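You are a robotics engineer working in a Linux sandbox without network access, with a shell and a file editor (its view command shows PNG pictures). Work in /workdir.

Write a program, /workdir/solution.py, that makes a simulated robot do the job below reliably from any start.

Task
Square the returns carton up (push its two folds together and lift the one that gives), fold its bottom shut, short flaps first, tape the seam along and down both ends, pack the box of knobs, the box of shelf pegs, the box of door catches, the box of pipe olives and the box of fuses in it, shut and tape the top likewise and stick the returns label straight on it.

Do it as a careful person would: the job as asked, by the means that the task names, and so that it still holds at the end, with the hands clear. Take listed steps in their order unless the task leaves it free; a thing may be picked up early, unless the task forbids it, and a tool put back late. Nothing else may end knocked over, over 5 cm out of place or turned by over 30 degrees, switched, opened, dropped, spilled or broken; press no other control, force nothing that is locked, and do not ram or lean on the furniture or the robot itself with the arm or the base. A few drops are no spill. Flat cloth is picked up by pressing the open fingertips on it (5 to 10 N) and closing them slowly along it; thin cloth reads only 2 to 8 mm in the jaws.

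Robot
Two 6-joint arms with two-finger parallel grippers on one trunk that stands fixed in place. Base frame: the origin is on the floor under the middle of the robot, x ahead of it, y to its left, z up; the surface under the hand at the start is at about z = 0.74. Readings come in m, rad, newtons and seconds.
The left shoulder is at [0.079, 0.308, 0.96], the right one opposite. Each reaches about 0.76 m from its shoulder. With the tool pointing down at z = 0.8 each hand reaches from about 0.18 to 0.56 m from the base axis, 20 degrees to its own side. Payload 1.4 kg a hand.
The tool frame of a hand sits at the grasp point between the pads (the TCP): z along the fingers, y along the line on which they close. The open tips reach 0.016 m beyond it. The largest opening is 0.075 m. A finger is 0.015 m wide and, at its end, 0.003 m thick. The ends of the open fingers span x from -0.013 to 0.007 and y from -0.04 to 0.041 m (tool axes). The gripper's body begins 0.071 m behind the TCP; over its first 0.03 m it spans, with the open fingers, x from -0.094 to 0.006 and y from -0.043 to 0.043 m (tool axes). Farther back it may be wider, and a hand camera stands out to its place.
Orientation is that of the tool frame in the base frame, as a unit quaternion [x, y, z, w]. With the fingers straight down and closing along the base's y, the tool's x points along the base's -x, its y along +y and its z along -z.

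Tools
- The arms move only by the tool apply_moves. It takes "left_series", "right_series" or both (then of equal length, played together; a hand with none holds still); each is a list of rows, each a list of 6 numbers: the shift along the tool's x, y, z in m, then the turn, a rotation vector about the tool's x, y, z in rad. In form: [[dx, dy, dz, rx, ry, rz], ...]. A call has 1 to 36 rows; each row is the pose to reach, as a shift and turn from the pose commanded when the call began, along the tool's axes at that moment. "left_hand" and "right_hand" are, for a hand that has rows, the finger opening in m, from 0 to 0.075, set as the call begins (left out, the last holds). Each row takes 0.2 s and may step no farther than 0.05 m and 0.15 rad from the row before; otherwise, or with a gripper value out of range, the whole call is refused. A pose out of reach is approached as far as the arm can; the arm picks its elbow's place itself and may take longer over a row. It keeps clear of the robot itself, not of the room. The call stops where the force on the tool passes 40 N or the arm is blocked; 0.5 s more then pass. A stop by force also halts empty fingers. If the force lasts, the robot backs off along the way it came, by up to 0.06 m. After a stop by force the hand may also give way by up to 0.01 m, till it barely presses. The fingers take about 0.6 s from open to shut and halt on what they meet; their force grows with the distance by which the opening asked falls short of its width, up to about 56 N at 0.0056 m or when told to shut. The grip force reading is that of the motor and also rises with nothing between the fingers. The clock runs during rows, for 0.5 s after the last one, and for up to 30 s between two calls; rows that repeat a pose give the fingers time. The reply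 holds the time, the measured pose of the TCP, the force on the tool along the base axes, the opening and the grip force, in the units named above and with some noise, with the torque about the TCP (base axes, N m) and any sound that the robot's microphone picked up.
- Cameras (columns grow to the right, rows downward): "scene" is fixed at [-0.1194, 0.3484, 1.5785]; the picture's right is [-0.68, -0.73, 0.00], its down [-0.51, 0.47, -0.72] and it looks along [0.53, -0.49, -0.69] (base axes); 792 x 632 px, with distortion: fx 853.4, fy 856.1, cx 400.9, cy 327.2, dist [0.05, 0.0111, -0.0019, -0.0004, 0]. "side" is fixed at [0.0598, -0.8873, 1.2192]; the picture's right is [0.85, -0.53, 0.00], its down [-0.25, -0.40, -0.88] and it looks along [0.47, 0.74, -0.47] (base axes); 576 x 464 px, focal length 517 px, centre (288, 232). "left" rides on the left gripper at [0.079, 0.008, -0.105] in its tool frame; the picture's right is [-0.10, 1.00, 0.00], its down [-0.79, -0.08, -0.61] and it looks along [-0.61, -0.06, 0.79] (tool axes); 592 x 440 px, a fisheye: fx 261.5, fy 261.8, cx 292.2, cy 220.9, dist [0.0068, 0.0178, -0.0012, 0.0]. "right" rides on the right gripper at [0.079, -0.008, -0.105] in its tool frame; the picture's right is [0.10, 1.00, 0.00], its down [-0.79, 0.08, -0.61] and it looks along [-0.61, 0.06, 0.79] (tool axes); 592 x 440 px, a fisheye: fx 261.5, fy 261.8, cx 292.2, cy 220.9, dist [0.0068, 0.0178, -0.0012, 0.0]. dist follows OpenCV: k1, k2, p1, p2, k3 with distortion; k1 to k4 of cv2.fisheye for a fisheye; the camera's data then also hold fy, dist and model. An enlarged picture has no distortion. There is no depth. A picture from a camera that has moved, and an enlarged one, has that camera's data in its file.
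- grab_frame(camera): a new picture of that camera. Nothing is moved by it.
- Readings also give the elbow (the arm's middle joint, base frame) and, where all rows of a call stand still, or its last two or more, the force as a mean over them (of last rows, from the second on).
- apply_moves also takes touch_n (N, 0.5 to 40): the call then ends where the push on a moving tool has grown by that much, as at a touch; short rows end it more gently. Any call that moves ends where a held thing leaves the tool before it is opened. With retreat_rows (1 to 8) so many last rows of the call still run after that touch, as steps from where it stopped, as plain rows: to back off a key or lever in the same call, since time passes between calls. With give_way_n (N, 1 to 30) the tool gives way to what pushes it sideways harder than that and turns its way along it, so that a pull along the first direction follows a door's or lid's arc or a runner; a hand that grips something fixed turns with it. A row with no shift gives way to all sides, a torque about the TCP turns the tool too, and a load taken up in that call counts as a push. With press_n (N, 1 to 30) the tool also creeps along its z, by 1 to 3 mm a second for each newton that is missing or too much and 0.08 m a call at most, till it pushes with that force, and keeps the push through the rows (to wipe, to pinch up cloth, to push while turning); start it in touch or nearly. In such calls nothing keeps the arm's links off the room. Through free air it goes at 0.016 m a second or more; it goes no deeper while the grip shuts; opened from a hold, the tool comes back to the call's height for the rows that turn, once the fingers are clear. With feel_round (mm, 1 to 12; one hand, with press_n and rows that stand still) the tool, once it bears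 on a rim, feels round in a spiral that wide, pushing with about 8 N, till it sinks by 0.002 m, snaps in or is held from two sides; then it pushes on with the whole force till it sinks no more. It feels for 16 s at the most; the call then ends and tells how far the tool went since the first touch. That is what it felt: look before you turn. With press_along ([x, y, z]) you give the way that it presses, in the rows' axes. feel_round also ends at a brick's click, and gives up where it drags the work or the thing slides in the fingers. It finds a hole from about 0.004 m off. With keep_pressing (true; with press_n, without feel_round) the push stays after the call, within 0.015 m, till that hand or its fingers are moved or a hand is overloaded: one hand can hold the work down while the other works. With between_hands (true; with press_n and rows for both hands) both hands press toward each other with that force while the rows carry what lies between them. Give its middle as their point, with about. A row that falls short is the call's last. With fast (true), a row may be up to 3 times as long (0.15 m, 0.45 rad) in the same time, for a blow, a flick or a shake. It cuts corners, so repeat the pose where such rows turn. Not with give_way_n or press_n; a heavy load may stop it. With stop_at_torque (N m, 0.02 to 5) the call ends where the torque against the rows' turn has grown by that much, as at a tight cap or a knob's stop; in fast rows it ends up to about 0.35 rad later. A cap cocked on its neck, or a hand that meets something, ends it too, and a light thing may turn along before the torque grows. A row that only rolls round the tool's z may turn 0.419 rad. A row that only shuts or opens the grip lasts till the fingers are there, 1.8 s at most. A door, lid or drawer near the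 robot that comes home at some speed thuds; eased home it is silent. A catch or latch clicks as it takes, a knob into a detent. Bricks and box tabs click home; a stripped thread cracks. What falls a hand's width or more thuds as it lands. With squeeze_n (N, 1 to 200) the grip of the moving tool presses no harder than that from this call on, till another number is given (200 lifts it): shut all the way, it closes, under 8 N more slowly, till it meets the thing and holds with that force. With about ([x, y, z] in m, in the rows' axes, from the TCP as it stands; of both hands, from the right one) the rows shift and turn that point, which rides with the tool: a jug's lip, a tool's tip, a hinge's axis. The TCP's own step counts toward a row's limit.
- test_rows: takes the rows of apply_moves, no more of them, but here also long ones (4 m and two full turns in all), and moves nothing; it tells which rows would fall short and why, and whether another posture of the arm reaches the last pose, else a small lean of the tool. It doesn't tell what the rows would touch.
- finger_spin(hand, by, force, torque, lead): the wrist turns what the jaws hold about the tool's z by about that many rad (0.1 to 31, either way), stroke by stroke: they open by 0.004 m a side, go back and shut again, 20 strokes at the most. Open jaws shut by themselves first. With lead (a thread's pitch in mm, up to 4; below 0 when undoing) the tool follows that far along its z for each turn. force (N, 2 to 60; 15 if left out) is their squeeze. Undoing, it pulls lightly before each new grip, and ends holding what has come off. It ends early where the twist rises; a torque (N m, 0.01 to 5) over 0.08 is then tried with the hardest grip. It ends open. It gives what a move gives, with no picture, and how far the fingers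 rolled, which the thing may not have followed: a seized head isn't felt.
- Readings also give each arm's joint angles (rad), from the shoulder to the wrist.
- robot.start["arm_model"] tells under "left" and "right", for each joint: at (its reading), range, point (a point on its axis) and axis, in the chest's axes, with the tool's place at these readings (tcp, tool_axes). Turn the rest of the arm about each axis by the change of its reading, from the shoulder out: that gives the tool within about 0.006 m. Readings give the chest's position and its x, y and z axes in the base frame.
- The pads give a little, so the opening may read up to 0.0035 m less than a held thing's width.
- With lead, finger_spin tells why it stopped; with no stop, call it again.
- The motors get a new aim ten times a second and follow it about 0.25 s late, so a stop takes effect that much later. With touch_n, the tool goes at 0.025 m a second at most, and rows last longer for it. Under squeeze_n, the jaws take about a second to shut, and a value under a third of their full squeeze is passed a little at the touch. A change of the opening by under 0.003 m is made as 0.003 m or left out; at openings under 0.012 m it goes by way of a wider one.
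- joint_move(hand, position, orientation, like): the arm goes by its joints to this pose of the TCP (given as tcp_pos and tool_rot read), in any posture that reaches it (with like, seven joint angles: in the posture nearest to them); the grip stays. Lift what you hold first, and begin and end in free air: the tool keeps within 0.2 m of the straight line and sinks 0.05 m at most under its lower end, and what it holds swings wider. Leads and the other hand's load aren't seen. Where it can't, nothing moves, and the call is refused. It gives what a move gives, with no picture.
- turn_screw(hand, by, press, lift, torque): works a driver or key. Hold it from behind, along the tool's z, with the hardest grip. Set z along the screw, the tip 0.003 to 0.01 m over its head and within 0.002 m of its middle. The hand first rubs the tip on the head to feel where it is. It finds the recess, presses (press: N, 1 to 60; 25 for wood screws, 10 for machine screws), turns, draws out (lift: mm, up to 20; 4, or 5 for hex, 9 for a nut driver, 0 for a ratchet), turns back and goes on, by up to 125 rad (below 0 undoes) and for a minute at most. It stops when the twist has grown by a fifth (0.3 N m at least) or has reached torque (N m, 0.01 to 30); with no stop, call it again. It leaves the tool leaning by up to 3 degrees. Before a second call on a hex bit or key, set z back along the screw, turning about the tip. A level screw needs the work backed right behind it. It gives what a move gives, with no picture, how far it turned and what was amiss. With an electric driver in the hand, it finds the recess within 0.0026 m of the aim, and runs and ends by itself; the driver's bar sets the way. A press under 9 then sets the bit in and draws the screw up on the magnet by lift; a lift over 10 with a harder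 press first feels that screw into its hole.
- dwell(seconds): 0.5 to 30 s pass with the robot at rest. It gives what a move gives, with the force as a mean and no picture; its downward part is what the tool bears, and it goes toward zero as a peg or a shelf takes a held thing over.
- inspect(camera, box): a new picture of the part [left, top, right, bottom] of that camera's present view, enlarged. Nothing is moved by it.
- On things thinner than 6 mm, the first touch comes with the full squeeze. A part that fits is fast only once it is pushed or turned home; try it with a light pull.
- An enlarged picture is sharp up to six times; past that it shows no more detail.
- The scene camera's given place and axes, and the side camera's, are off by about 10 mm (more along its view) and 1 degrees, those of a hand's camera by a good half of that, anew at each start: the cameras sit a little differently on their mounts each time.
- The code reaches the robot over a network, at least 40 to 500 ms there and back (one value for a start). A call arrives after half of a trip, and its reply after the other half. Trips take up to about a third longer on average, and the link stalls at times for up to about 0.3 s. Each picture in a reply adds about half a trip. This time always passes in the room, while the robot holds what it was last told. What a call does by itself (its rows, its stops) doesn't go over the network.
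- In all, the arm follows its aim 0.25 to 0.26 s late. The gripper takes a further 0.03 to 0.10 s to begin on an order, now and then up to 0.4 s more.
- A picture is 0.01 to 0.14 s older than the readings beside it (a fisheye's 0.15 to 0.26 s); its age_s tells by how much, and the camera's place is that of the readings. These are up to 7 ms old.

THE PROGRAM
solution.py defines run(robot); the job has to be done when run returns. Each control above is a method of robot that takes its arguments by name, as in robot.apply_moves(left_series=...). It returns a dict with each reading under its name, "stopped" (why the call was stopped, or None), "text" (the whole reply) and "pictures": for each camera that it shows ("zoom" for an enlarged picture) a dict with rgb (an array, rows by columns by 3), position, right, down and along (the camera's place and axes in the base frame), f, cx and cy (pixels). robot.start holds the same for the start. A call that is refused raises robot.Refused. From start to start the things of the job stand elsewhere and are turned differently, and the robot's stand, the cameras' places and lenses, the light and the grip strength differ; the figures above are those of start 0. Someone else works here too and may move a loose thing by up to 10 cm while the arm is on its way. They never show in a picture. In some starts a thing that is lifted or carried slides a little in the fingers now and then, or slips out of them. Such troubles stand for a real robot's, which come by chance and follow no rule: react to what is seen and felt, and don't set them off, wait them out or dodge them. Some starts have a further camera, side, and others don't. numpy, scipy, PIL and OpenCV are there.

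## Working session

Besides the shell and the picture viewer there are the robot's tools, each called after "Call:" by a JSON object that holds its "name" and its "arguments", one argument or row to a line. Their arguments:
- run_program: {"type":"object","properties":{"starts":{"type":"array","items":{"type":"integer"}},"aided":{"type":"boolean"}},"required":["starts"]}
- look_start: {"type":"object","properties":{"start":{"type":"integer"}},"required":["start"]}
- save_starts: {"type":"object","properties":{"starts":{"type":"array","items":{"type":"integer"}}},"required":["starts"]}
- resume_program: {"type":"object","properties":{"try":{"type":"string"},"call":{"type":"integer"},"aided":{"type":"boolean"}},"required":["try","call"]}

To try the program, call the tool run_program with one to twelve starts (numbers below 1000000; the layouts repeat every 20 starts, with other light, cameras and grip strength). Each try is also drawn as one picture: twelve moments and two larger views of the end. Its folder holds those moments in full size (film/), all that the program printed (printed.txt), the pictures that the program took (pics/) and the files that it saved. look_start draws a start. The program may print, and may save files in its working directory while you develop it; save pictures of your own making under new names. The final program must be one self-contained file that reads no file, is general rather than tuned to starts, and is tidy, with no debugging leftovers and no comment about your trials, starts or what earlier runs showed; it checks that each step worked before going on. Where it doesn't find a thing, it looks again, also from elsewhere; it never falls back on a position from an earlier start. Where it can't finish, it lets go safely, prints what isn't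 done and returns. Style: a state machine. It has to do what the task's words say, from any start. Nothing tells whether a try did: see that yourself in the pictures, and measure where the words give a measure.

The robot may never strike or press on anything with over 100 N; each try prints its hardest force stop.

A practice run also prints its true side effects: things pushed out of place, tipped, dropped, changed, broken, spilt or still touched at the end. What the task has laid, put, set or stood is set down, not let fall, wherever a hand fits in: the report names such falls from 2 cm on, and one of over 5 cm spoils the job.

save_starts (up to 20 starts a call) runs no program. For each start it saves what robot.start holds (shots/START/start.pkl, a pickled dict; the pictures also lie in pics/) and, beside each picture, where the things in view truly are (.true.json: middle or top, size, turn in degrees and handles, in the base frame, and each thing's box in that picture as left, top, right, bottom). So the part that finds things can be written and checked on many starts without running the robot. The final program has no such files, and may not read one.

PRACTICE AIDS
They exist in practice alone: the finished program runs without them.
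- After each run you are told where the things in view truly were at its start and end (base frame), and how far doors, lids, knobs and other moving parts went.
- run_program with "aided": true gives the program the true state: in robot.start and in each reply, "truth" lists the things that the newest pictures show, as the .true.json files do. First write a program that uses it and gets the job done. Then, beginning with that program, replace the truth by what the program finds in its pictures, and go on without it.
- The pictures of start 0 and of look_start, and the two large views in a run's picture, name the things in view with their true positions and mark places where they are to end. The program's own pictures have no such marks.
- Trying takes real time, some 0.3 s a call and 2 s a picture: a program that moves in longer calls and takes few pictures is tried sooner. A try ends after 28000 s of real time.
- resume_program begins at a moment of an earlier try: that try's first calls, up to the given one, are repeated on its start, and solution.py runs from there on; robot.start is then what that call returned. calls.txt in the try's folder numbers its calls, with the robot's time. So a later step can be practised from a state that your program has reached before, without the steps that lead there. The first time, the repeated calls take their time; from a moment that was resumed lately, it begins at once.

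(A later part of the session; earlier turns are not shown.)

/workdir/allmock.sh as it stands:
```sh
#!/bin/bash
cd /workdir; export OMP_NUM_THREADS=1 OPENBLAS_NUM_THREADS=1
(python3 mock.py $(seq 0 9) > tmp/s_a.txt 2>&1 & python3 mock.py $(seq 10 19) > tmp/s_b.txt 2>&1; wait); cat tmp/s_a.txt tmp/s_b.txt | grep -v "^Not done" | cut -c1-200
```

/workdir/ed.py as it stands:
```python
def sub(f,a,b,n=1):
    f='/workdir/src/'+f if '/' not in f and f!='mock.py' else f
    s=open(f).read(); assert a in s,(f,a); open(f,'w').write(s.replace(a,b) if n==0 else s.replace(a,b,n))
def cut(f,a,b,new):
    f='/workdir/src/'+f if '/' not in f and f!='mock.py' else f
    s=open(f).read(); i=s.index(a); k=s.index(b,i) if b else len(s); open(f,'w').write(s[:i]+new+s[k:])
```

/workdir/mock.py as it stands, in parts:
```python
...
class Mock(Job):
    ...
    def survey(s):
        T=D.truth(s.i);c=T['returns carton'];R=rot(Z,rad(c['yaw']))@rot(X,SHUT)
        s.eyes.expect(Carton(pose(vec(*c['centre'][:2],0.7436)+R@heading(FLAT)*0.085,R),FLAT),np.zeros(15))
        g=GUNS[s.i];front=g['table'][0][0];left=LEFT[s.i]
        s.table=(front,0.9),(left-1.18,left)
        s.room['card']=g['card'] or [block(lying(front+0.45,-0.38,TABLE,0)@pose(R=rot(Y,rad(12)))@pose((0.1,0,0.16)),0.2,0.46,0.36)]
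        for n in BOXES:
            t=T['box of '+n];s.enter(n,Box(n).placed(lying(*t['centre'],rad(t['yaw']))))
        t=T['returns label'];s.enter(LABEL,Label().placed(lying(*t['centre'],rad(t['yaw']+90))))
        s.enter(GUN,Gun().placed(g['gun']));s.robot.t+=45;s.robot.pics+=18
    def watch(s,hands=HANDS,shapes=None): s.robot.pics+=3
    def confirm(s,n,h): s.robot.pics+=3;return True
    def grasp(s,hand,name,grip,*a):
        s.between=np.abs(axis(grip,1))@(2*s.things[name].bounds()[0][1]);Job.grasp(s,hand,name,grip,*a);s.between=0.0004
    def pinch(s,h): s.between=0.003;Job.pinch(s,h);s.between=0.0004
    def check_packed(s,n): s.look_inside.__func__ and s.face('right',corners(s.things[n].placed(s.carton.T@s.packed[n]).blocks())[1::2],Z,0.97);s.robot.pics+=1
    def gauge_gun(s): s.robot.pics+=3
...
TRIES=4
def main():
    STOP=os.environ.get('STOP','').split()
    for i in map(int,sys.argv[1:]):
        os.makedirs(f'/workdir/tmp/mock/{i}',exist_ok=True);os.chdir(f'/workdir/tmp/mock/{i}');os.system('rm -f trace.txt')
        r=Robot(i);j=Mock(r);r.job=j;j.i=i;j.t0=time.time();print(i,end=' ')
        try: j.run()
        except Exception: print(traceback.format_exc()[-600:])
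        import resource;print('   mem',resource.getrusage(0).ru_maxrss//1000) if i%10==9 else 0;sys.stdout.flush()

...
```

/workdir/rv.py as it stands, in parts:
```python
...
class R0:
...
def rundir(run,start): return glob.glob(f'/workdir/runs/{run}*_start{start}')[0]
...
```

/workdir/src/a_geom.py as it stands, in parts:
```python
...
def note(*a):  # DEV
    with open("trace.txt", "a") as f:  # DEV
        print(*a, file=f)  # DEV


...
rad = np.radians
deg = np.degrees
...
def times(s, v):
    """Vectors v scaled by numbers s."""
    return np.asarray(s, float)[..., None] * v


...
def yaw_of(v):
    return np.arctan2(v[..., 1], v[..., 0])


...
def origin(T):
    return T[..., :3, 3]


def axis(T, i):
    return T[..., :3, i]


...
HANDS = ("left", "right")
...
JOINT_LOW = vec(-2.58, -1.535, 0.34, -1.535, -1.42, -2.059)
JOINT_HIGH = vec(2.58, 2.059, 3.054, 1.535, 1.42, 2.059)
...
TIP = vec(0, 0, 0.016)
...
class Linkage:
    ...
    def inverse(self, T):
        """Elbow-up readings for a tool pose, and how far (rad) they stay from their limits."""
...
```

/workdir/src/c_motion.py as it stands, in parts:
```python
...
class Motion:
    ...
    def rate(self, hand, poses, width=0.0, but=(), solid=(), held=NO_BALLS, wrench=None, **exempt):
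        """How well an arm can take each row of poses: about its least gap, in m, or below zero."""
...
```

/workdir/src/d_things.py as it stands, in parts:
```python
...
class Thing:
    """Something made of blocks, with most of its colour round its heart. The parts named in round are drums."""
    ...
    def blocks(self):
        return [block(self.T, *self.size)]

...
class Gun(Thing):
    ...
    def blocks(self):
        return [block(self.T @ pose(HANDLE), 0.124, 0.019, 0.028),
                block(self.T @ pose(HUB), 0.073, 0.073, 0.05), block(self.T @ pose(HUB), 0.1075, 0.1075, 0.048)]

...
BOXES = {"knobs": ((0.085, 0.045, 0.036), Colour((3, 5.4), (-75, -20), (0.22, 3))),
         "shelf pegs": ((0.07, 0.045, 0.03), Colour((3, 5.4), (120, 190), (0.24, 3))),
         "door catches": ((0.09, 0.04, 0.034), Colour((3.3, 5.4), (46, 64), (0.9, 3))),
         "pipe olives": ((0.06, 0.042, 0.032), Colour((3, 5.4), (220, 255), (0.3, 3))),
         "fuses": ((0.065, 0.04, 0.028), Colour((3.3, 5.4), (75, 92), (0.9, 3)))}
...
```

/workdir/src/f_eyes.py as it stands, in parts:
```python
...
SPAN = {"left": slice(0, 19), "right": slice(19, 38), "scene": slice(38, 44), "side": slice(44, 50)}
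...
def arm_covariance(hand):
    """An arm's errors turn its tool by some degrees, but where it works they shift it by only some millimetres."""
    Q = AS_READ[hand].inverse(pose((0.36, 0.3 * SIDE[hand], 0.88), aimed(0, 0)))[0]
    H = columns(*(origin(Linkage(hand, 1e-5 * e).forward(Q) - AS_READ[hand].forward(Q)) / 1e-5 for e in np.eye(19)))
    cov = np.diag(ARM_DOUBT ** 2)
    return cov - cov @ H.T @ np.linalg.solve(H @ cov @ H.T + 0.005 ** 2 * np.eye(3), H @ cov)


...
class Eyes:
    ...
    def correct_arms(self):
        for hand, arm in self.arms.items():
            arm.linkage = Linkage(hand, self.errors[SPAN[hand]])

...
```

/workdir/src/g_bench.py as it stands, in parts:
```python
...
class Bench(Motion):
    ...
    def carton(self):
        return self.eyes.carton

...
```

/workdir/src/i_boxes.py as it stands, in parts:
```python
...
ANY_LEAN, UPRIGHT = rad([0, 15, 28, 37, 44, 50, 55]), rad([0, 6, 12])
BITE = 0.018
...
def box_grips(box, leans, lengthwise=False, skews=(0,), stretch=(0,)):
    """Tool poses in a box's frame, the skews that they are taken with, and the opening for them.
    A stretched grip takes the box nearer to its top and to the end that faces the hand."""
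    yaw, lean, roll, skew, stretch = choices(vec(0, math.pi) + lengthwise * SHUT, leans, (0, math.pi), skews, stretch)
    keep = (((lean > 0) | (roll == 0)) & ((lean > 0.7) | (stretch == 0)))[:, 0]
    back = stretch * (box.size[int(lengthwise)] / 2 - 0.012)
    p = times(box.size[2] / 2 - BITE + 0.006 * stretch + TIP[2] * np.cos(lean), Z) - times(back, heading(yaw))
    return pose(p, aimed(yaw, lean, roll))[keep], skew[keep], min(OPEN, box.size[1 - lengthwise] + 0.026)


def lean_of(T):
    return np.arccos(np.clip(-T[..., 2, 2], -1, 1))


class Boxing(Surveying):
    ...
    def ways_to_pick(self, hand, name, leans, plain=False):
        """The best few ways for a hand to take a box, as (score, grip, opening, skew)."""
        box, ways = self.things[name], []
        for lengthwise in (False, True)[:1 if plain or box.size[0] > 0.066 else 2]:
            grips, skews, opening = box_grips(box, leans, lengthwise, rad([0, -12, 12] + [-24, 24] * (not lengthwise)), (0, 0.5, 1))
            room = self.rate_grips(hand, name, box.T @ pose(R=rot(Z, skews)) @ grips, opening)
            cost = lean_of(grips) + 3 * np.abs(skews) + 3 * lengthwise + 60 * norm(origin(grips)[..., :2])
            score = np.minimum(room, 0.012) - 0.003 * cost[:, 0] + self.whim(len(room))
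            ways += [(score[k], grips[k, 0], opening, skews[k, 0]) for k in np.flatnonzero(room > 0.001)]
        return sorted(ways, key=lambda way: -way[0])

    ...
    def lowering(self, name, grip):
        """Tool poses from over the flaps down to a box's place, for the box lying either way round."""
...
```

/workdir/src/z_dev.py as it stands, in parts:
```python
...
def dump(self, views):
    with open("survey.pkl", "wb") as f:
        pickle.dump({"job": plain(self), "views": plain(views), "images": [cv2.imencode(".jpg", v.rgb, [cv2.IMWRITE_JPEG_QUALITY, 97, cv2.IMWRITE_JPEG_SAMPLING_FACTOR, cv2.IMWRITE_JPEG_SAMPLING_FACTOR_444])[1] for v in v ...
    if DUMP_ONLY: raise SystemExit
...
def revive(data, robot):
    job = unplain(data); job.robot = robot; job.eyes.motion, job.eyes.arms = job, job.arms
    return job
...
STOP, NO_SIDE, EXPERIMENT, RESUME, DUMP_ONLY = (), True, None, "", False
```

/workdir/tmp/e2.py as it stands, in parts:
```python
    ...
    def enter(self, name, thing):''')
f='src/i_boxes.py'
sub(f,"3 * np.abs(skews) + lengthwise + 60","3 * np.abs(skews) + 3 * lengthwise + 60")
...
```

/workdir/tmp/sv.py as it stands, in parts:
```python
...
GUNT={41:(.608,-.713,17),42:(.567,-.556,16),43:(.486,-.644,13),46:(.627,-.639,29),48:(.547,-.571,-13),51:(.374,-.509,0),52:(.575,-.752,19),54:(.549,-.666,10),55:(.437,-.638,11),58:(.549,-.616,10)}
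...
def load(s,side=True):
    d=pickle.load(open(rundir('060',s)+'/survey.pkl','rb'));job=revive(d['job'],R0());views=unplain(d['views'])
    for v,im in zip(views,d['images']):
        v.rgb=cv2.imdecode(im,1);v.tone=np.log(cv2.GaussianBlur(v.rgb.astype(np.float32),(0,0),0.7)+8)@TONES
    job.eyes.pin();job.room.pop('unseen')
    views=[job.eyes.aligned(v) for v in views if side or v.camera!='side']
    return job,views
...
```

```bash
cd /workdir && cat src/j_carton.py
```

```text
# ----------------------------------------------------------------------------
# Making up the carton: squaring it, standing it on end, folding its flaps and turning it over.
# ----------------------------------------------------------------------------
BOTTOM_SITES = (0.39, 0.47), (-0.15, -0.1), (-57, -49)
TOP_SITES = (0.448, 0.48), (-0.155, -0.145), (-54, -45)
FOLD_PUSH, HARD_PUSH = 13, 27


def standing_carton(site):
    """The open tube on its flaps, at a place on the table."""
    return Carton(site).grounded()


def open_carton(site):
    """The carton with its bottom shut, at a place on the table."""
    return Carton(site).folded(range(4), SHUT).upended().placed(site).grounded()


def hull(T):
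    """One block round a carton with its flaps straight."""
    return block(T, LENGTH + 0.03, WIDTH + 0.01, 2 * (HINGE[1] + FLAP))


def fold_fingers(carton, angle, shift, left_lean, left_out, right_out, place, force=0.0, steep=None, off=0.0):
    """Both closed hands at the folds of a lying carton whose corners stand at some angles (degrees).
    Gives for each hand its poses and its push."""
    u = heading(yaw_of(axis(carton.T, 0)))
    v = np.cross(Z, u)
    foot = origin(carton.wall(3)) * (1, 1, 0) + (TABLE + BOARD) * Z + times(shift, u) + times(place, v)
    left_fold = foot - LENGTH / 2 * u
    right_fold = foot + LENGTH / 2 * u + WIDTH * (times(np.cos(rad(angle)), u) + times(np.sin(rad(angle)), Z))

    def leaning(lean, out):
        return axes(times(np.sin(rad(lean)), u) + times(out, v) - times(np.cos(rad(lean)), Z), x=-v)

    R = leaning(np.interp(angle, (2, 20, 45, 90, 120), (0, 7, 15, 32, 38)), right_out)
    deep = np.interp(angle, (2, 14, 45, 100), (0.007, 0.012, 0.02, 0.028))
    right = tip_at(right_fold - times(0.003 + 0.2 * deep + off, R[..., 1]) + times(deep, R[..., 2]), R)
    R = leaning(left_lean + (45 - left_lean) * np.interp(angle, (14, 100), (0, 1)), left_out)
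    left = tip_at(left_fold - times(0.004 + off, u) + times(np.interp(angle, (45, 70), (0, 0.009)), Z), R)
    down = rad(np.interp(angle, (0, 60, 105), (0, 24.6, 69)) if steep is None else steep)
    push = times(force, -times(np.cos(down), u) - times(np.sin(down), Z))
    stay = (times(np.minimum(-dot(push, u) * np.interp(angle, (20, 45), (0.8, 1)), 17), u)
            - times(np.interp(angle, (24, 60), (14, 0)) * np.minimum(np.divide(force, 8), 1), Z))
    return {"left": (left, stay), "right": (right, push)}


def flap_pinch(slant, face, place, back=0.0):
    """The tool on a flap's edge, in the flap's frame: slanted in its plane, at a place along it."""
    z = vec(np.sin(slant), 0, -np.cos(slant))
    return pose(vec(place, 0, FLAP - 0.012) - times(back, z), axes(z, y=times(face, Y)))


def flap_pinches(side, slants):
    half = (WIDTH, LENGTH)[side % 2] / 2 - 0.02
    slant, face, share = choices(rad(slants), (1, -1), (0, -0.5, 0.5, 1))
    place = np.where(share == 1, -np.sign(slant), share) * half
    return flap_pinch(slant, face, place), (0.002 * np.abs(slant) + 0.03 * np.abs(place))[:, 0]


def apart(carton, side):
    """A carton's blocks but for one upper flap, and that flap."""
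    blocks = carton.blocks()
    flap = blocks.pop(3 * side + 1)
    return blocks, [flap]


def flap_tips(carton, side, angles):
    """Where a fingertip bears on the outside of a flap."""
    return at(carton.flap(side, rad(angles)), (0, -0.004, 0.066))


class Folding(Boxing):
    def choose_site(self, ideal, behind):
        """A place for the carton near the ideal ones (a table of x, y and heading), with some room behind."""
        (front, _), _ = self.table
        xs, ys, yaws = ideal
        x, y, yaw = choices(xs[0] + np.arange(-0.03, 0.1, 0.005), ys[0] + np.arange(-0.07, 0.07, 0.005), np.arange(-66, -40, 3))
        sites = lying(x, y, TABLE, rad(yaw))
        foot = at(sites, vec(*choices((-1, 1), (-1, 1)), 0)[:, 0] * (LENGTH / 2, WIDTH / 2, 0))
        swing = at(sites, ground((-0.13, 0.13), (-0.1, behind), 0.05, 0.02).reshape(-1, 3))
        fixed = off_blocks(swing, self.blocks((*FIXTURES, "carton", *BOXES))).min(1)
        cost = (np.abs(x - xs[0]) + 0.7 * np.abs(y - np.interp(x, xs, ys)) + 0.002 * np.abs(yaw - np.interp(x, xs, yaws)))[:, 0]
        cost += 5 * np.maximum(front - 0.03 - foot[..., 0].min(1), 0) + 5 * np.maximum(0.015 - fixed, 0)
        site = sites[np.argmin(cost), 0]
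        note("site", origin(site).round(3), deg(yaw_of(axis(site, 0))).round(), cost.min().round(3))  # DEV
        return site

    def keep_out(self):
        """Where no box may lie while the carton is squared, stood up and turned over."""
        wall = level(self.carton.wall(3) @ pose(R=rot(X, -SHUT)), TABLE)
        way = between(wall @ pose((0.03, 0.03, 0)), self.bottom_site, np.linspace(0.3, 1, 4))
        return [block(wall @ pose((-LENGTH / 2 - 0.02, 0, 0)), 0.05, 0.07, 0.2), *(block(T, 0.26, 0.19, 0.2) for T in way),
                block(wall @ pose((LENGTH / 2 + WIDTH + 0.03, -0.05, 0)), 0.1, 0.25, 0.2),
                block(self.bottom_site @ pose((0, 0.02, 0)), 0.28, 0.25, 0.2), block(self.top_site, 0.29, 0.23, 0.2),
                block(self.bottom_site @ pose((0.15, 0, 0)), 0.2, 0.2, 0.2)]

    def plan_squaring(self):
        """How far the carton is shifted, how the fingers lean, and where along the folds they bear."""
        carton, others = self.carton, self.blocks((*FIXTURES, "carton"))
        u = axis(carton.T, 0)
        shifts = np.arange(0, 0.13, 0.02)
        bent = Carton(carton.T, rad(140))
        bent = bent.placed(shifted(bent.T, origin(carton.wall(3)) - origin(bent.wall(3))))
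        P = np.concatenate([at(T, vec(*choices(*[np.linspace(-1, 1, 9)] * 2), 0)[:, 0, [0, 2, 1]] * half)
                            for T, half in bent.blocks()[6:9]])
        room = off_blocks(P + times(shifts, u)[:, None], others).min(1)
        shift = shifts[np.argmax(np.minimum(room, 0.02) - 0.01 * np.abs(shifts - 0.02))]
        left_lean, left_out, right_out, place = choices((15, 23, 31, 39), (0.1, 0.3, 0.5), (0.1, 0.25, 0.4, 0.55), (0, -0.025, 0.025))
        angle = np.array([2, 21, 45, 70, 105, 137])
        fingers = fold_fingers(carton, angle, shift * np.interp(angle, (70, 105), (0, 1)), left_lean, left_out, right_out,
                               place, vec(FOLD_PUSH, HARD_PUSH - 2, 7, 5.5, 5.5, 6))
        before = fold_fingers(carton, angle[:1], 0, left_lean, left_out, right_out, place, off=0.014)
        scores = []
        for hand, (poses, push) in fingers.items():
            count = len(angle) - (hand == "left")
            poses, push = chained(raised(before[hand][0], 0.04), poses[:, :count]), np.insert(push[:count], 0, 0, 0)
            scores.append(self.rate(hand, poses, but=("table", "carton"), gripped=self.room["table"],
                                    wrench=np.hstack([push, 0 * push])))
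        score = np.minimum(np.min(scores, 0), 0.012) - (0.0004 * (left_lean - 15) + 0.004 * (left_out + right_out) + 0.08 * np.abs(place))[:, 0]
        k = best(score + 0.01, "square the carton")
        note("  squaring", shift, left_lean[k], left_out[k], right_out[k], place[k], scores[0][k].round(3), scores[1][k].round(3))  # DEV
        return shift, [v[k, 0] for v in (left_lean, left_out, right_out, place)]

    def open_out(self):
        """Pushes the flat carton's folds together, lifts the right one, and bends the corners well past square."""
        shift, style = self.plan_squaring()

        def fingers(angle, force=0.0, hands=HANDS, **more):
            angle = np.atleast_1d(angle).astype(float)
            moved = shift * (1 if "steep" in more else np.interp(angle, (70, 105), (0, 1)))
            found = fold_fingers(carton, angle, moved, *style, force, **more)
            return {hand: Path(*found[hand]) for hand in hands}

        def follow(angles):
            self.move(fingers(angles, np.minimum(FOLD_PUSH, 5 / np.sin(rad(np.minimum(angles, 65))))), speed=0.05, turn=0.4)
            for hand in HANDS:
                if norm(self.off_course(hand)) > 0.06:
                    raise Trouble(f"the {hand} finger has lost its fold")

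        def span():
            return norm(at(self.arms["left"].now, TIP) - at(self.arms["right"].now, TIP))

        carton = self.carton
        start = max(deg(carton.corner), 2)
        self.travel({hand: raised(path.poses[0], 0.05) for hand, path in fingers(start, off=0.014).items()}, dict.fromkeys(HANDS, 0))
        self.confirm_carton()
        carton = self.carton
        self.move({hand: raised(path.poses, vec(0.03, 0.005)) for hand, path in fingers(start, off=0.014).items()})
        self.settle(*HANDS)
        self.move({hand: raised(path.poses, -0.002) for hand, path in fingers(start, off=0.01).items()}, speed=0.05)
        self.move(fingers(start, 3), speed=0.05)
        flat = span()
        for most in (HARD_PUSH, HARD_PUSH + 3, HARD_PUSH + 6) if start < 10 else ():
            follow(np.linspace(2, 12, 5))
            self.move(fingers(vec(15, 18, 21, 24, 27), vec(18, most - 4, most, most - 5, 12)), speed=0.15, brief=True)
            follow(np.linspace(30, 42, 5))
            note("  span", round(flat, 4), round(span(), 4))  # DEV
            if span() < flat - 0.008:
                break
        else:
            if start < 10:
                raise Trouble("neither fold gives")
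        follow(np.linspace(max(start, 45 * (start < 10)), 105, 20))
        left, u = self.arms["left"].now, axis(carton.T, 0)
        self.move({"left": chained(shifted(left, 0.02 * (Z - u)), shifted(left, 0.14 * Z - 0.1 * u))})
        self.overbend(lambda angles, force: fingers(angles, force, ["right"], steep=75), 105, 137)
        return shifted(carton.wall(3), shift * u)

    def overbend(self, finger, start, most):
        self.move(finger(np.arange(start, most + 1, 4), 6), speed=0.05, hold=10)
        angles = np.arange(most, 84, -4)
        self.move(finger(angles, np.interp(angles, (90, most), (0, 6))), speed=0.06)
        self.move({"right": shifted(self.arms["right"].goal, 0.05 * Z + 0.03 * axis(self.carton.T, 0))})

    def bend_further(self):
        """Bends a tube that has sprung back too far past square once more."""
        carton, (_, style) = self.carton, self.plan_squaring()
        start = deg(carton.corner)

        def finger(angles, force, off=0.0):
            return {"right": Path(*fold_fingers(carton, np.atleast_1d(angles), 0, *style, force, 75, off)["right"])}

        self.approach("right", hovering(finger(start, 0, 0.012)["right"].poses, 0.05), 0)
        self.move(finger(start, 0, 0.012))
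        self.overbend(finger, start, 141)
        return carton.wall(3)

    def lying_tube(self, wall, corner):
        tube = Carton(self.carton.T, corner)
        return tube.placed(shifted(tube.T, origin(wall) - origin(tube.wall(3))))

    def shapes(self):
        carton = self.carton
        if self.state <= State.SQUARE:
            return [carton, *(self.lying_tube(carton.wall(3), rad(corner)) for corner in (2, 16, 32, 50, 68, 85))]
        rolls = (0, 1, 2, -1) if self.state is State.TURN else (0, 1) if self.state < State.BOTTOM_TAPE else ()
        return [carton, *(carton.placed(level(carton.T, TABLE) @ pose(R=rot(X, k * SHUT))).grounded() for k in rolls)]

    def square(self):
        wall = self.open_out() if self.carton.corner < rad(45) else self.bend_further()
        self.eyes.expect(self.lying_tube(wall, rad(85)), carton_doubt(0.012, 0.06, 0.08))
        self.stand_back()
        self.watch()
        if self.carton.corner < rad(78):
            raise Trouble("the carton isn't square")

    def tipping(self, tilt, low, high):
        """The lying tube's poses as it is tipped onto its far end by some angles (degrees) and carried to the site."""
        edge = vec(0, -WIDTH / 2 - BOARD, -HINGE[1] - FLAP)
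        start = lying(*at(self.carton.T, edge)[:2], TABLE, yaw_of(axis(self.carton.T, 0)))
        s = np.clip((tilt - low) / (high - low), 0, 1)
        foot = raised(between(start, self.site @ pose(edge * Y), s), np.interp(s, (0, 0.2, 0.8, 1), (0, 0.015, 0.015, 0)))
        return foot @ pose(R=rot(X, rad(90 - tilt))) @ pose(-edge)

    def standing(self, grip, tilt, low, high):
        """The tool's poses on the uppermost flap as the tube is tipped. It turns only from low to high."""
        flap = inv(self.carton.T) @ self.carton.flap(1, self.carton.flaps[1, 1])
        turned, placed = (self.tipping(t, low, high) @ flap @ grip for t in (np.clip(tilt, low, high), tilt))
        return pose(origin(placed), turned[..., :3, :3])

    def plan_standing(self):
        grips, cost = flap_pinches(1, np.arange(-60, 61, 10))
        plans = []
        for hand, low, high in [(hand, low, high) for hand in HANDS for low in (15, 28, 38) for high in (70, 80)]:
            room = 1
            for tilt in (0, low, (low + high) / 2, high, 90):
                poses = self.standing(grips, np.array([tilt], float), low, high)
                solid, flap = apart(self.carton.placed(self.tipping(tilt, low, high)), 1)
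                poses = chained(backed(poses, 0.04), poses) if tilt in (0, 90) else poses
                room = np.minimum(room, self.rate(hand, poses, 0.04, ["carton"], solid, gripped=flap))
            score = np.minimum(room, 0.015) - 1.5 * cost + 0.0001 * (high - low) - 0.005 * (low > 30) + self.whim(len(cost))
            plans.append((score.max(), hand, grips[np.argmax(score), 0], low, high))
        return plans[best(np.array([plan[0] for plan in plans]) + 0.006, "stand the carton up")][1:]

    def stand(self):
        """Stands the tube on its top flaps, by its uppermost bottom flap. That is pinched for the middle part
        of the way; before and after, it lies loosely between the fingers."""
        hand, grip, low, high = self.plan_standing()
        note("  stand", hand, low, high, origin(grip).round(3), axis(grip, 2).round(2))  # DEV

        def poses(*tilts):
            return self.standing(grip, np.hstack(tilts).astype(float), low, high)

        tilts = np.linspace(0, 90, 7)
        self.approach(hand, chained(backed(poses(0), 0.045), poses(tilts)), 0.06,
                      sweep=[hull(T) for T in self.tipping(tilts, low, high)])
        self.confirm_carton()
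        self.move({hand: chained(backed(poses(0), 0.03), poses(0))}, speed=0.08)
        self.move({hand: poses(3)}, speed=0.03, grip={hand: 0.022 if low < 30 else 0.03})
        self.move({hand: poses(np.linspace(3, low, 6))}, speed=0.06, grip={hand: 0}, squeeze_n=10)
        self.pinch(hand)
        self.arms[hand].take(CARTON_WEIGHT, at(inv(poses(low)[0]), origin(self.tipping(low, low, high))))
        self.move({hand: poses(np.linspace(low, high, 11)[1:-1])}, turn=0.5)
        self.arms[hand].let_go()
        self.move({hand: poses(high)}, speed=0.04)
        self.move({hand: poses(np.linspace(high, 90, 6))}, speed=0.06, grip={hand: 0.024})
        self.move({hand: backed(poses(90), 0.045)}, speed=0.06, grip={hand: 0.06})
        upright = Carton(self.tipping(90, low, high), self.carton.corner)
        self.eyes.expect(upright, carton_doubt(0.012, 0.08, 0.06, dict.fromkeys(LONG, 0.1)))
        self.stand_back()
        self.watch()
        if not self.on_end():
            raise Trouble("the carton hasn't stayed on end")

    def on_end(self):
        return axis(self.carton.T, 2)[2] > 0.9

    def pinch(self, hand):
        self.grip({hand: 0}, squeeze_n=40)
        if not 0.0009 < self.arms[hand].width < 0.008:
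            raise Trouble(f"the {hand} hand has missed the flap")

    def plan_pinch(self, side, cartons, why):
        """The hand and the grip that can follow a flap through some states of the carton."""
        grips, cost = flap_pinches(side, np.arange(-90, 91, 10))
        plans = []
        for hand in HANDS:
            room = 1
            for carton in cartons:
                poses = carton.flap(side, carton.flaps[1, side]) @ grips
                solid, flap = apart(carton, side)
                poses, width = (chained(backed(poses, 0.045), poses), 0.04) if carton is cartons[0] else (poses, 0)
                room = np.minimum(room, self.rate(hand, poses, width, ["carton"], solid + self.load(), gripped=flap))
            score = np.minimum(room, 0.015) - cost
            plans.append((score.max() + 0.006, hand, grips[np.argmax(score), 0]))
        plan = max(plans, key=lambda plan: plan[0])
        note("  pinch", why, side, plan[1], round(plan[0], 4), origin(plan[2]).round(3), axis(plan[2], 2).round(2))  # DEV
        return plan

    def take_flap(self, hand, side, grip, later, sweep=()):
        """Pinches a flap, with the other arm clear of the poses that are to follow."""
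        def pinching():
            return self.carton.flap(side, self.carton.flaps[1, side]) @ grip

        self.approach(hand, chained(backed(pinching(), 0.045), later), 0.05, sweep=sweep)
        self.confirm_carton()
        self.move({hand: chained(backed(pinching(), 0.03), pinching())}, speed=0.08)
        self.pinch(hand)

    def centre(self):
        """Draws the carton to the site by a long flap, unless it is there."""
        def at_site(share=1.0):
            return self.carton.placed(between(self.carton.T, raised(self.site, origin(self.carton.T)[2] - TABLE), share))

        for _ in range(3):
            distance, angle = gap(self.carton.T, at_site().T)
            if max(distance, 0.15 * angle) < (0.016 if self.tries[self.state] else 0.028) or self.least(LONG) > 70:
                return
            plans = [(*self.plan_pinch(side, [self.carton, at_site(0.5), at_site()], "centre"), side) for side in LONG]
            _, hand, grip, side = plans[best(np.array([plan[0] for plan in plans]), "draw the carton into place")]
            self.take_flap(hand, side, grip, at_site().flap(side, self.carton.flaps[1, side]) @ grip, at_site().blocks())
            way = np.array([at_site(s).flap(side, self.carton.flaps[1, side]) @ grip for s in np.linspace(0, 1, 6)])
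            self.move({hand: way}, speed=0.06, turn=0.4, hold=1)
            self.move({hand: backed(way[-1], 0.045)}, speed=0.06, grip={hand: 0.05})
            self.eyes.expect(at_site(), carton_doubt(0.01, 0.06, 0.04, {side: 0.1}))
            self.watch()

    def crease(self, side):
        """Pinches a flap and turns it in, so that its crease gives."""
        start = self.carton.flaps[1, side]
        for angle in rad([[45], [58, 45]][side % 2]):
            score, hand, grip = self.plan_pinch(side, [self.carton.folded([side], a) for a in np.linspace(start, angle, 3)], "crease")
            if score > 0.004:
                break
        best(np.array([score]), "fold a flap")
        rest, (down, twist) = 0.43 * angle, [(4, 0.3), (5, 0.45)][side % 2]
        self.take_flap(hand, side, grip, self.carton.flap(side, np.linspace(start, angle, 3)) @ grip)
        hinge = axis(self.carton.hinge(side), 0)
        poses = self.carton.flap(side, np.linspace(self.carton.flaps[1, side], angle, 12)[1:]) @ grip
        self.move({hand: Path(poses, -down * Z, NOWHERE, -twist * hinge)}, speed=0.05, turn=0.45, hold=3)
        loose = self.carton.flap(side, rest) @ grip
        self.move({hand: loose}, speed=0.06, grip={hand: 0.05})
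        self.move({hand: backed(loose, 0.045)})
        self.eyes.expect(self.carton.folded([side], rest), carton_doubt(0.008, 0.06, 0.05, {side: 0.15}))
        self.watch()

    def plan_push(self, sides, angles):
        """For each hand, the tool axes with which its fingertip can push its flap through some angles."""
        carton, found = self.carton, {}
        R = aimed(*choices(rad(np.arange(-180, 180, 20)), rad(np.arange(10, 61, 10)), rad(np.arange(-180, 180, 30))))
        for hand, side in sides.items():
            poses = tip_at(flap_tips(carton, side, angles), R)
            room = self.rate(hand, backed(poses[:, :1], 0.05))
            for i, angle in enumerate(angles):
                bent = carton.folded(sides.values(), rad(angle + 8)).blocks()
                room = np.minimum(room, self.rate(hand, poses[:, i:i + 1], but=["carton"], touched=bent + self.load()))
            score = np.minimum(room, 0.015) + 0.004 * np.minimum(R[:, 0, :, 2] @ axis(carton.wall(side), 1), 0.5)
            keep = np.argsort(-score)[:120:2]
            arm = self.arms[hand]
            found[hand] = R[keep, 0], score[keep], arm.balls(arm.linkage.inverse(poses[keep])[0], 0)
        (left, left_score, (P, radii)), (right, right_score, other) = found["left"], found["right"]
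        room = np.array([off_balls(middles, radii, *other).min(-1) for middles in P])
        score = np.minimum(np.minimum.outer(left_score, right_score), room - 0.006) + 0.2 * np.add.outer(left_score, right_score)
        i, j = np.unravel_index(np.argmax(score), score.shape)
        return score[i, j], {"left": left[i], "right": right[j]}

    def push_pair(self, pair, most, rest):
        """Pushes two opposite flaps in together, to some angle (degrees), and lets them spring back."""
        start = deg(min(self.carton.flaps[1, side] for side in pair)) - 12
        sides = dict(zip(HANDS, sorted(pair, key=lambda side: -origin(self.carton.wall(side))[1])))
        score, R = self.plan_push(sides, np.linspace(start, min(most, 135), 4))
        best(np.array([score + 0.004]), "push two flaps in")

        def fingers(angles, force=0.0):
            return {hand: Path(tip_at(flap_tips(self.carton, side, angles), R[hand]),
                               times(force, axis(self.carton.flap(side, rad(angles)), 1))) for hand, side in sides.items()}

        def reached():
            tips = [at(inv(self.carton.hinge(side)) @ self.arms[hand].now, TIP) for hand, side in sides.items()]
            note("    tips", [(round(deg(math.atan2(y, z)) + 3.5), round(math.hypot(y, z), 3)) for _, y, z in tips])  # DEV
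            return min(deg(math.atan2(y, z)) for _, y, z in tips) + 3.5

        self.travel({hand: backed(path.poses[0], 0.045) for hand, path in fingers(vec(start)).items()}, dict.fromkeys(HANDS, 0))
        self.confirm_carton()
        self.move(fingers(vec(start)))
        aim, angle, force = start, start, 4.0
        for _ in range(12):
            before, angle = angle, reached()
            if angle > most - 4 or (aim == most and most - 9 < angle < before + 2):
                break
            force = np.clip(force + 10 * rad(aim - angle - 4), 3, 10)
            angles = np.linspace(max(angle, aim - 10), min(most, angle + 30), 7)[1:]
            self.move(fingers(angles, force), speed=0.09)
            aim = angles[-1]
        self.move(fingers(vec(aim), force), hold=6)
        reached()  # DEV
        back = np.linspace(aim, rest - 25, 12)
        self.move(fingers(back, np.interp(back, (rest, aim), (0, 2))))
        self.move({hand: hovering(self.arms[hand].goal, 0.05) for hand in HANDS}, speed=0.15)
        self.eyes.expect(self.carton.folded(pair, rad(rest)), carton_doubt(0.008, 0.06, 0.05, dict.fromkeys(pair, 0.1)))
        self.stand_back()
        self.watch()

    def least(self, pair):
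        return deg(min(self.carton.flaps[1, side] for side in pair))

    def fold_short(self):
        """Folds the short flaps so far past shut that they stay level."""
        self.centre()
        for side in SHORT:
            if self.least([side]) < 12:
                self.crease(side)
        for most in (152, 162):
            if self.least(SHORT) < 84:
                self.push_pair(SHORT, most, 0.59 * most)
        if self.least(SHORT) < 80:
            raise Trouble("the short flaps don't stay down")

    def fold_long(self):
        """Folds the long flaps so far that one hand can hold both down."""
        self.centre()
        for side in LONG:
            if self.least([side]) < 12:
                self.crease(side)
        if self.least(LONG) < 44:
            self.push_pair(LONG, 92, 52)
        if self.least(LONG) < 40:
            raise Trouble("the long flaps don't stay folded")

    def turn_over(self):
        """Lifts the carton between two fingertips that lie toward its open end and to one side, so that it
        swings round, carries it to the site and rolls it down onto its taped bottom."""
        def lifting():
            pivot = self.carton.T @ pose((0, 0.033 * way, 0.032))
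            height = origin(pivot)[2]
            return level(pivot, height) @ pose(vec(0, way * vec(0, 0.015, 0.035, 0.05), vec(0, 0.37, 0.66, 1) * (TABLE + 0.173 - height)))

        def fingers(hand, R, lines, force=0.0, off=0.0):
            out = axis(lines, 0) * (1 if hand == "right" else -1)
            return tip_at(origin(lines) + out * (LENGTH / 2 + BOARD - 0.001 + off), R), -force * out + 0.55 * (force > 2) * Z

        def rate(hand):
            room = self.rate(hand, fingers(hand, R, chained(up[0], home), off=0.03)[0], but=["carton"])
            for line in (up[:1], up[-1:], over[-1:], down[2:3], down[-1:]):
                poses, push = fingers(hand, R, line, 9)
                room = np.minimum(room, self.rate(hand, poses, but=["carton"], touched=[block(line[0], LENGTH + BOARD, 0.3, 0.3)],
                                                  wrench=np.hstack([push, 0 * push])))
            return np.where(room > 0, np.minimum(room, 0.012) + 0.01 * R[:, 0, :, 2] @ unit(push[0]) + 0.01, -1)

        way = -1 if axis(self.carton.T, 2) @ axis(self.top_site, 1) > 0.5 else 1
        up, home = lifting(), self.top_site @ pose((0, 0.033 * way, 0.082))
        R = aimed(*choices(rad(np.arange(-180, 180, 15)), rad(np.arange(20, 81, 10)), rad(np.arange(-180, 180, 30))))
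        for back, farther in ((-30, 0.03), (-30, 0.015), (-20, 0.015), (-15, 0)):
            arc, radius = rad([0, back / 2, back, back / 2, 0, 14, 28, 42, 54]), np.append(0.152, np.full(8, 0.14))
            down = self.top_site @ pose(vec(0, way * (radius * np.sin(arc) - 0.087) + farther * (way > 0), radius * np.cos(arc)))
            over = between(up[-1], level(down[0], origin(up[-1])[2]), vec(0.5, 1))
            scores = {hand: rate(hand) for hand in HANDS}
            if min(map(max, scores.values())) > 0:
                break
        chosen = {hand: R[best(score, "turn the carton over"), 0] for hand, score in scores.items()}

        def both(lines, force=0.0, off=0.0):
            return {hand: Path(*fingers(hand, chosen[hand], lines.reshape(-1, 4, 4), force, off)) for hand in HANDS}

        self.travel({hand: path.poses[0] for hand, path in both(up[0], off=0.03).items()}, dict.fromkeys(HANDS, 0))
        self.confirm_carton()
        up = lifting()
        self.move(both(up[0], off=0.01))
        self.settle(*HANDS)
        self.move(both(up[0]), speed=0.05)
        self.move(both(up[0], 9), speed=0.05)
        self.move(both(up[1:], 9), speed=0.04, hold=4)
        self.move(both(over, 9), speed=0.06)
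        self.move(both(chained(down, home), 9), speed=0.045)
        self.move(both(home, off=0.03), speed=0.06)
        upright = self.carton.placed(self.top_site).grounded()
        self.eyes.expect(upright, carton_doubt(0.012, 0.06, 0.01, dict.fromkeys(range(4), 0.07)))
        self.stand_back()
        self.watch()
```

```bash
cd /workdir && cat > tmp/e1.py <<'E'
from ed import *
sub('src/i_boxes.py','''    back = stretch * (box.size[int(lengthwise)] / 2 - 0.012)
    p = times(box.size[2] / 2 - BITE + 0.006 * stretch + TIP[2] * np.cos(lean), Z)''','''    half = box.size[int(lengthwise)] / 2
    back = np.interp(stretch, (0, 1, 2), (0, half - 0.012, half + 0.003))
    p = times(box.size[2] / 2 - BITE + 0.006 * np.minimum(stretch, 1) + TIP[2] * np.cos(lean), Z)''')
sub('src/i_boxes.py','''rad([0, -12, 12] + [-24, 24] * (not lengthwise)), (0, 0.5, 1))''','''rad([0, -12, 12] + [-24, 24] * (not lengthwise)),
                                              np.linspace(0, 2, 5))''')
sub('mock.py',"s.robot.t+=45;s.robot.pics+=18","""s.robot.t+=45;s.robot.pics+=18
        rng=np.random.default_rng(s.i+int(os.environ.get('SEED',0))*100)
        for h in HANDS:
            C=arm_covariance(h)
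            if 'SEED' in os.environ: s.eyes.errors[SPAN[h]]+=rng.multivariate_normal(np.zeros(19),C)*(np.arange(19)<17)
            else: s.eyes.errors[SPAN[h]]+=C[0]/C[0,0]*float(os.environ.get('SHIFT',0))
        s.eyes.correct_arms()""")
E
./py tmp/e1.py && export OMP_NUM_THREADS=1 && for sh in -0.015 -0.025; do (SHIFT=$sh STOP=SQUARE python3 mock.py 6 9 > tmp/s_a.txt 2>&1 & SHIFT=$sh STOP=SQUARE python3 mock.py 14 12 1 > tmp/s_b.txt 2>&1; wait); cat tmp/s_a.txt tmp/s_b.txt | cut -c1-150; grep -h "shuttle [pf]" tmp/mock/{6,9,14,12,1}/trace.txt; done
```

```text
6 While trying to make room for the carton: there is no way to move the pipe olives aside.
clear > make_room
Not done: make room for the carton; square the carton up; stand it on end; fold the bottom's short flaps; fold the bottom's long flaps; tape the botto
9 While trying to pack the boxes: the right hand can't pack the knobs.
pack_next > pack
Not done: pack the boxes; fold the top's short flaps; fold the top's long flaps; tape the top; put the tape gun back; peel the label off; lay it on th
   mem 313
14 While trying to pack the boxes: the right hand can't pack the knobs.
pack_next > pack
Not done: pack the boxes; fold the top's short flaps; fold the top's long flaps; tape the top; put the tape gun back; peel the label off; lay it on th
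12 While trying to pack the boxes: the right hand can't pack the knobs.
pack_next > pack
Not done: pack the boxes; fold the top's short flaps; fold the top's long flaps; tape the top; put the tape gun back; peel the label off; lay it on th
1 While trying to pack the boxes: the right hand can't pack the knobs.
pack_next > pack
Not done: pack the boxes; fold the top's short flaps; fold the top's long flaps; tape the top; put the tape gun back; peel the label off; lay it on th
  shuttle fuses by right lean 37 skew 0 to [ 0.355 -0.56   0.754] 150.0
  shuttle pipe olives by right lean 50 skew 12 to [ 0.325 -0.6    0.756] 90.0
  shuttle fuses by left lean 44 skew 0 to [0.585 0.08  0.754] 180.0
  shuttle fuses by right lean 50 skew 12 to [0.37  0.24  0.754] 150.0
  shuttle pipe olives by left lean 28 skew 0 to [0.61  0.18  0.756] 30.0
  shuttle fuses by right lean 50 skew 0 to [0.55  0.06  0.754] -60.0
  shuttle pipe olives by right lean 44 skew 0 to [ 0.69  -0.34   0.756] 180.0
  shuttle fuses by right lean 44 skew 12 to [ 0.69  -0.42   0.754] 0.0
6 While trying to make room for the carton: there is no way to move the pipe olives aside.
clear > make_room
Not done: make room for the carton; square the carton up; stand it on end; fold the bottom's short flaps; fold the bottom's long flaps; tape the botto
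9 While trying to make room for the carton: there is no way to move the pipe olives aside.
clear > make_room
Not done: make room for the carton; square the carton up; stand it on end; fold the bottom's short flaps; fold the bottom's long flaps; tape the botto
   mem 313
14 While trying to make room for the carton: there is no way to move the fuses aside.
clear > make_room
Not done: make room for the carton; square the carton up; stand it on end; fold the bottom's short flaps; fold the bottom's long flaps; tape the botto
12 While trying to pack the boxes: the right hand can't pack the knobs.
pack_next > pack
Not done: pack the boxes; fold the top's short flaps; fold the top's long flaps; tape the top; put the tape gun back; peel the label off; lay it on th
1 While trying to pack the boxes: the right hand can't pack the knobs.
pack_next > pack
Not done: pack the boxes; fold the top's short flaps; fold the top's long flaps; tape the top; put the tape gun back; peel the label off; lay it on th
  shuttle fuses by right lean 37 skew 0 to [ 0.355 -0.56   0.754] 150.0
  shuttle fuses by left lean 44 skew 0 to [0.565 0.06  0.754] 180.0
  shuttle fuses by right lean 44 skew 0 to [ 0.325 -0.6    0.754] 150.0
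  shuttle pipe olives by left lean 15 skew 0 to [0.37  0.18  0.756] 30.0
  shuttle fuses by right lean 50 skew 0 to [0.55  0.06  0.754] -60.0
  shuttle pipe olives by right lean 44 skew 0 to [ 0.69  -0.34   0.756] 180.0
  shuttle fuses by right lean 44 skew 12 to [ 0.69  -0.42   0.754] 0.0
```

```bash
cd /workdir
cat > tmp/v.py <<'E'
sys_path=__import__('sys').path.insert(0,'/workdir/tmp')
from sv import *
E=[]
for s in GUNT:
    job=revive(pickle.load(open(rundir('060',s)+'/survey.pkl','rb'))['job'],R0());E+=[job.eyes.errors[:19],job.eyes.errors[19:38]]
E=np.array(E);pickle.dump(E,open('tmp/errors.pkl','wb'))
k=np.concatenate([[1000]*3,[57.3]*8,[1000]*3,[57.3]*3,[100]*2])
print((E.mean(0)*k).round(1));print((E.std(0)*k).round(1));print((E.min(0)*k).round(1));print((E.max(0)*k).round(1))
print((E[:,0]*1000).round(),(E[:,8]*57.3).round(1),(E[:,10]*57.3).round(1))
E
./py tmp/v.py
```

```text
[ 3.5 -0.9 -1.5  0.1 -0.7  0.   0.2  0.2  0.6 -0.5 -0.4  0.8  0.8 -1.3 -0.  -0.2 -0.   7.9 13.1]
[7.5 2.8 2.4 0.2 0.3 0.4 0.3 0.2 1.6 1.2 2.1 4.  1.8 5.2 0.2 0.3 0.1 0.5 0.7]
[-12.5  -4.8  -5.6  -0.2  -1.2  -0.7  -0.6  -0.1  -2.9  -3.3  -3.9  -8.5  -2.7  -8.9  -0.6  -0.7  -0.1   6.9  11.4]
[15.   4.9  3.1  0.4 -0.   0.6  0.9  0.6  2.6  1.5  4.2  8.4  4.9  9.2  0.3  0.2  0.1  8.7 14.3]
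[ 10.  -8.   5.  15.  -3.   2.   9.   7.  10.  -1.   9.   8.  -9.   6.   5. -13.   2.  -3.   7.  13.] [ 2.6 -2.2  0.6  2.3 -0.4 -0.2  1.6  0.9  2.4 -0.7  1.9  1.4 -1.9  1.1  1.4 -2.9  0.4 -0.4  1.7  2.4] [-3.9 -0.2 -0.3 -0.9  0.7  1.2 -3.7  2.1 -3.  -1.8 -1.5 -0.6 -0.8  1.8 -3.5  1.6 -0.4  1.1  1.   4.2]
```

```bash
cd /workdir && cat > tmp/e1.py <<'E'
from ed import *
sub('mock.py',"s.eyes.errors[SPAN[h]]+=rng.multivariate_normal(np.zeros(19),C)*(np.arange(19)<17)","E=pickle.load(open('/workdir/tmp/errors.pkl','rb'));s.eyes.errors[SPAN[h]]=rng.multivariate_normal(E.mean(0),1.7*np.cov(E.T));note('errors',h,(s.eyes.errors[SPAN[h]][[0,8,9,10]]*(1000,57,57,57)).round(1))")
sub('mock.py',"def main():\n    STOP=","def main():\n    global STOP\n    STOP=")
E
./py tmp/e1.py; tail -12 tmp/mock/12/trace.txt | cut -c1-150; cat tmp/dbg.py | head -20; SEED=1 ./allmock.sh | grep -v "is packed"
```

```text
=== TURN t=432 calls 189 pics 120 cpu 8
  plan turn the carton over: 0.0303 (61 of 2016)
  plan turn the carton over: 0.0271 (6 of 2016)
=== PACK t=462 calls 199 pics 126 cpu 9
  packing knobs -1 ()
  shuttle knobs by right lean 37 skew 0 to [ 0.47  -0.4    0.758] 180.0
  packing knobs -1.0 (0, np.float64(-1.0480508652690355))
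  shuttle knobs by right lean 0 skew 0 to [ 0.47  -0.4    0.758] 180.0
  packing knobs -1.0 (0, np.float64(-1.0480508652690355))
  shuttle knobs by right lean 0 skew 0 to [ 0.47  -0.4    0.758] 180.0
  packing knobs -1.0 (0, np.float64(-1.0480508652690355))
!!! TROUBLE PACK the right hand can't pack the knobs
import sys,os
sys.path.insert(0,'/workdir')
import mock as M
from mock import *
os.chdir('/workdir/tmp/mock/s')
def load(i):
    r=Robot(i);d=pickle.load(open(f'/workdir/tmp/mock/{i}/fail.pkl','rb'));j=revive(d,r);r.job=j;return j
   mem 382
10 While trying to pack the boxes: the right hand can't pack the knobs.
pack_next > pack
14 While trying to pack the boxes: the right hand can't pack the knobs.
pack_next > pack
17 While trying to pack the boxes: the right hand can't pack the knobs.
pack_next > pack
18 While trying to pack the boxes: the right hand can't pack the knobs.
pack_next > pack
   mem 397
```

```bash
cd /workdir && cat > tmp/v.py <<'E'
sys_path=__import__('sys').path.insert(0,'/workdir/tmp')
from dbg import *
for i in (10,14,17,18):
    j=load(i);arm=j.arms['right'];print(i,origin(j.carton.T).round(3),deg(yaw_of(axis(j.carton.T,0))).round(),(j.eyes.errors[19:38][[0,8,9,10]]*(1000,57,57,57)).round(1))
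    for n in BOXES:
        g,_,_=box_grips(j.things[n],UPRIGHT);o=[]
        for k in range(len(g)):
            poses,pitch=j.lowering(n,g[k,0]);Q,sp=arm.linkage.inverse(poses);room=j.rate('right',poses,j.things[n].size[1],gripped=j.carton.blocks(),but=['carton'])
            b=np.argmax(room);o.append((room[b],sp[b],deg(lean_of(g[k,0])),deg(pitch[b]),np.minimum(Q[b]-JOINT_LOW,JOINT_HIGH-Q[b]).argmin(1)))
        r=max(o,key=lambda o:o[0]);print('  ',n,round(r[0],4),r[1].round(2),r[2].round(),r[3].round(),r[4])
E
./py tmp/v.py
```

```text
10 [ 0.448 -0.155  0.792] -54.0 [-6.1 -1.3 -3.6 -1.9]
   knobs -0.0134 [0.05 0.46 0.46 0.46] 6.0 8.0 [3 5 5 5]
   shelf pegs -0.0081 [0.07 0.41 0.41 0.41] 6.0 12.0 [3 5 5 5]
   door catches 0.0024 [0.13 0.42 0.44 0.44] 12.0 0.0 [3 3 5 5]
   pipe olives 0.0045 [0.06 0.44 0.44 0.44] 12.0 0.0 [3 5 5 5]
   fuses 0.0058 [0.08 0.36 0.36 0.36] 6.0 4.0 [3 3 5 5]
14 [ 0.448 -0.155  0.792] -54.0 [-14.2  -2.3   0.9  -2.1]
   knobs -0.0169 [0.05 0.47 0.47 0.47] 6.0 12.0 [3 5 5 5]
   shelf pegs -0.008 [0.04 0.39 0.39 0.39] 6.0 12.0 [3 5 5 5]
   door catches 0.0025 [0.11 0.4  0.42 0.42] 12.0 0.0 [3 3 5 5]
   pipe olives 0.0041 [0.05 0.44 0.45 0.45] 6.0 8.0 [3 5 5 5]
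   fuses 0.0054 [0.07 0.35 0.37 0.37] 0.0 4.0 [3 3 5 5]
17 [ 0.448 -0.155  0.792] -54.0 [-11.9  -2.6  -1.8   5.6]
   knobs -0.0172 [0.06 0.35 0.35 0.36] 6.0 12.0 [3 5 5 5]
   shelf pegs -0.0081 [0.06 0.27 0.27 0.27] 6.0 12.0 [3 5 5 5]
   door catches 0.0024 [0.12 0.3  0.3  0.3 ] 12.0 0.0 [3 5 5 5]
   pipe olives 0.0041 [0.06 0.32 0.33 0.33] 6.0 8.0 [3 5 5 5]
   fuses 0.0055 [0.07 0.23 0.23 0.23] 6.0 8.0 [3 5 5 5]
18 [ 0.448 -0.155  0.792] -54.0 [-17.   -3.3   1.   -0.4]
   knobs -0.0168 [0.04 0.43 0.44 0.44] 6.0 12.0 [3 5 5 5]
   shelf pegs -0.0098 [0.05 0.36 0.36 0.37] 0.0 8.0 [3 5 5 5]
   door catches 0.0025 [0.1  0.38 0.38 0.38] 12.0 0.0 [3 5 5 5]
   pipe olives 0.0033 [0.06 0.42 0.42 0.42] 12.0 4.0 [3 5 5 5]
   fuses 0.005 [0.07 0.34 0.34 0.34] 6.0 0.0 [3 5 5 5]
```

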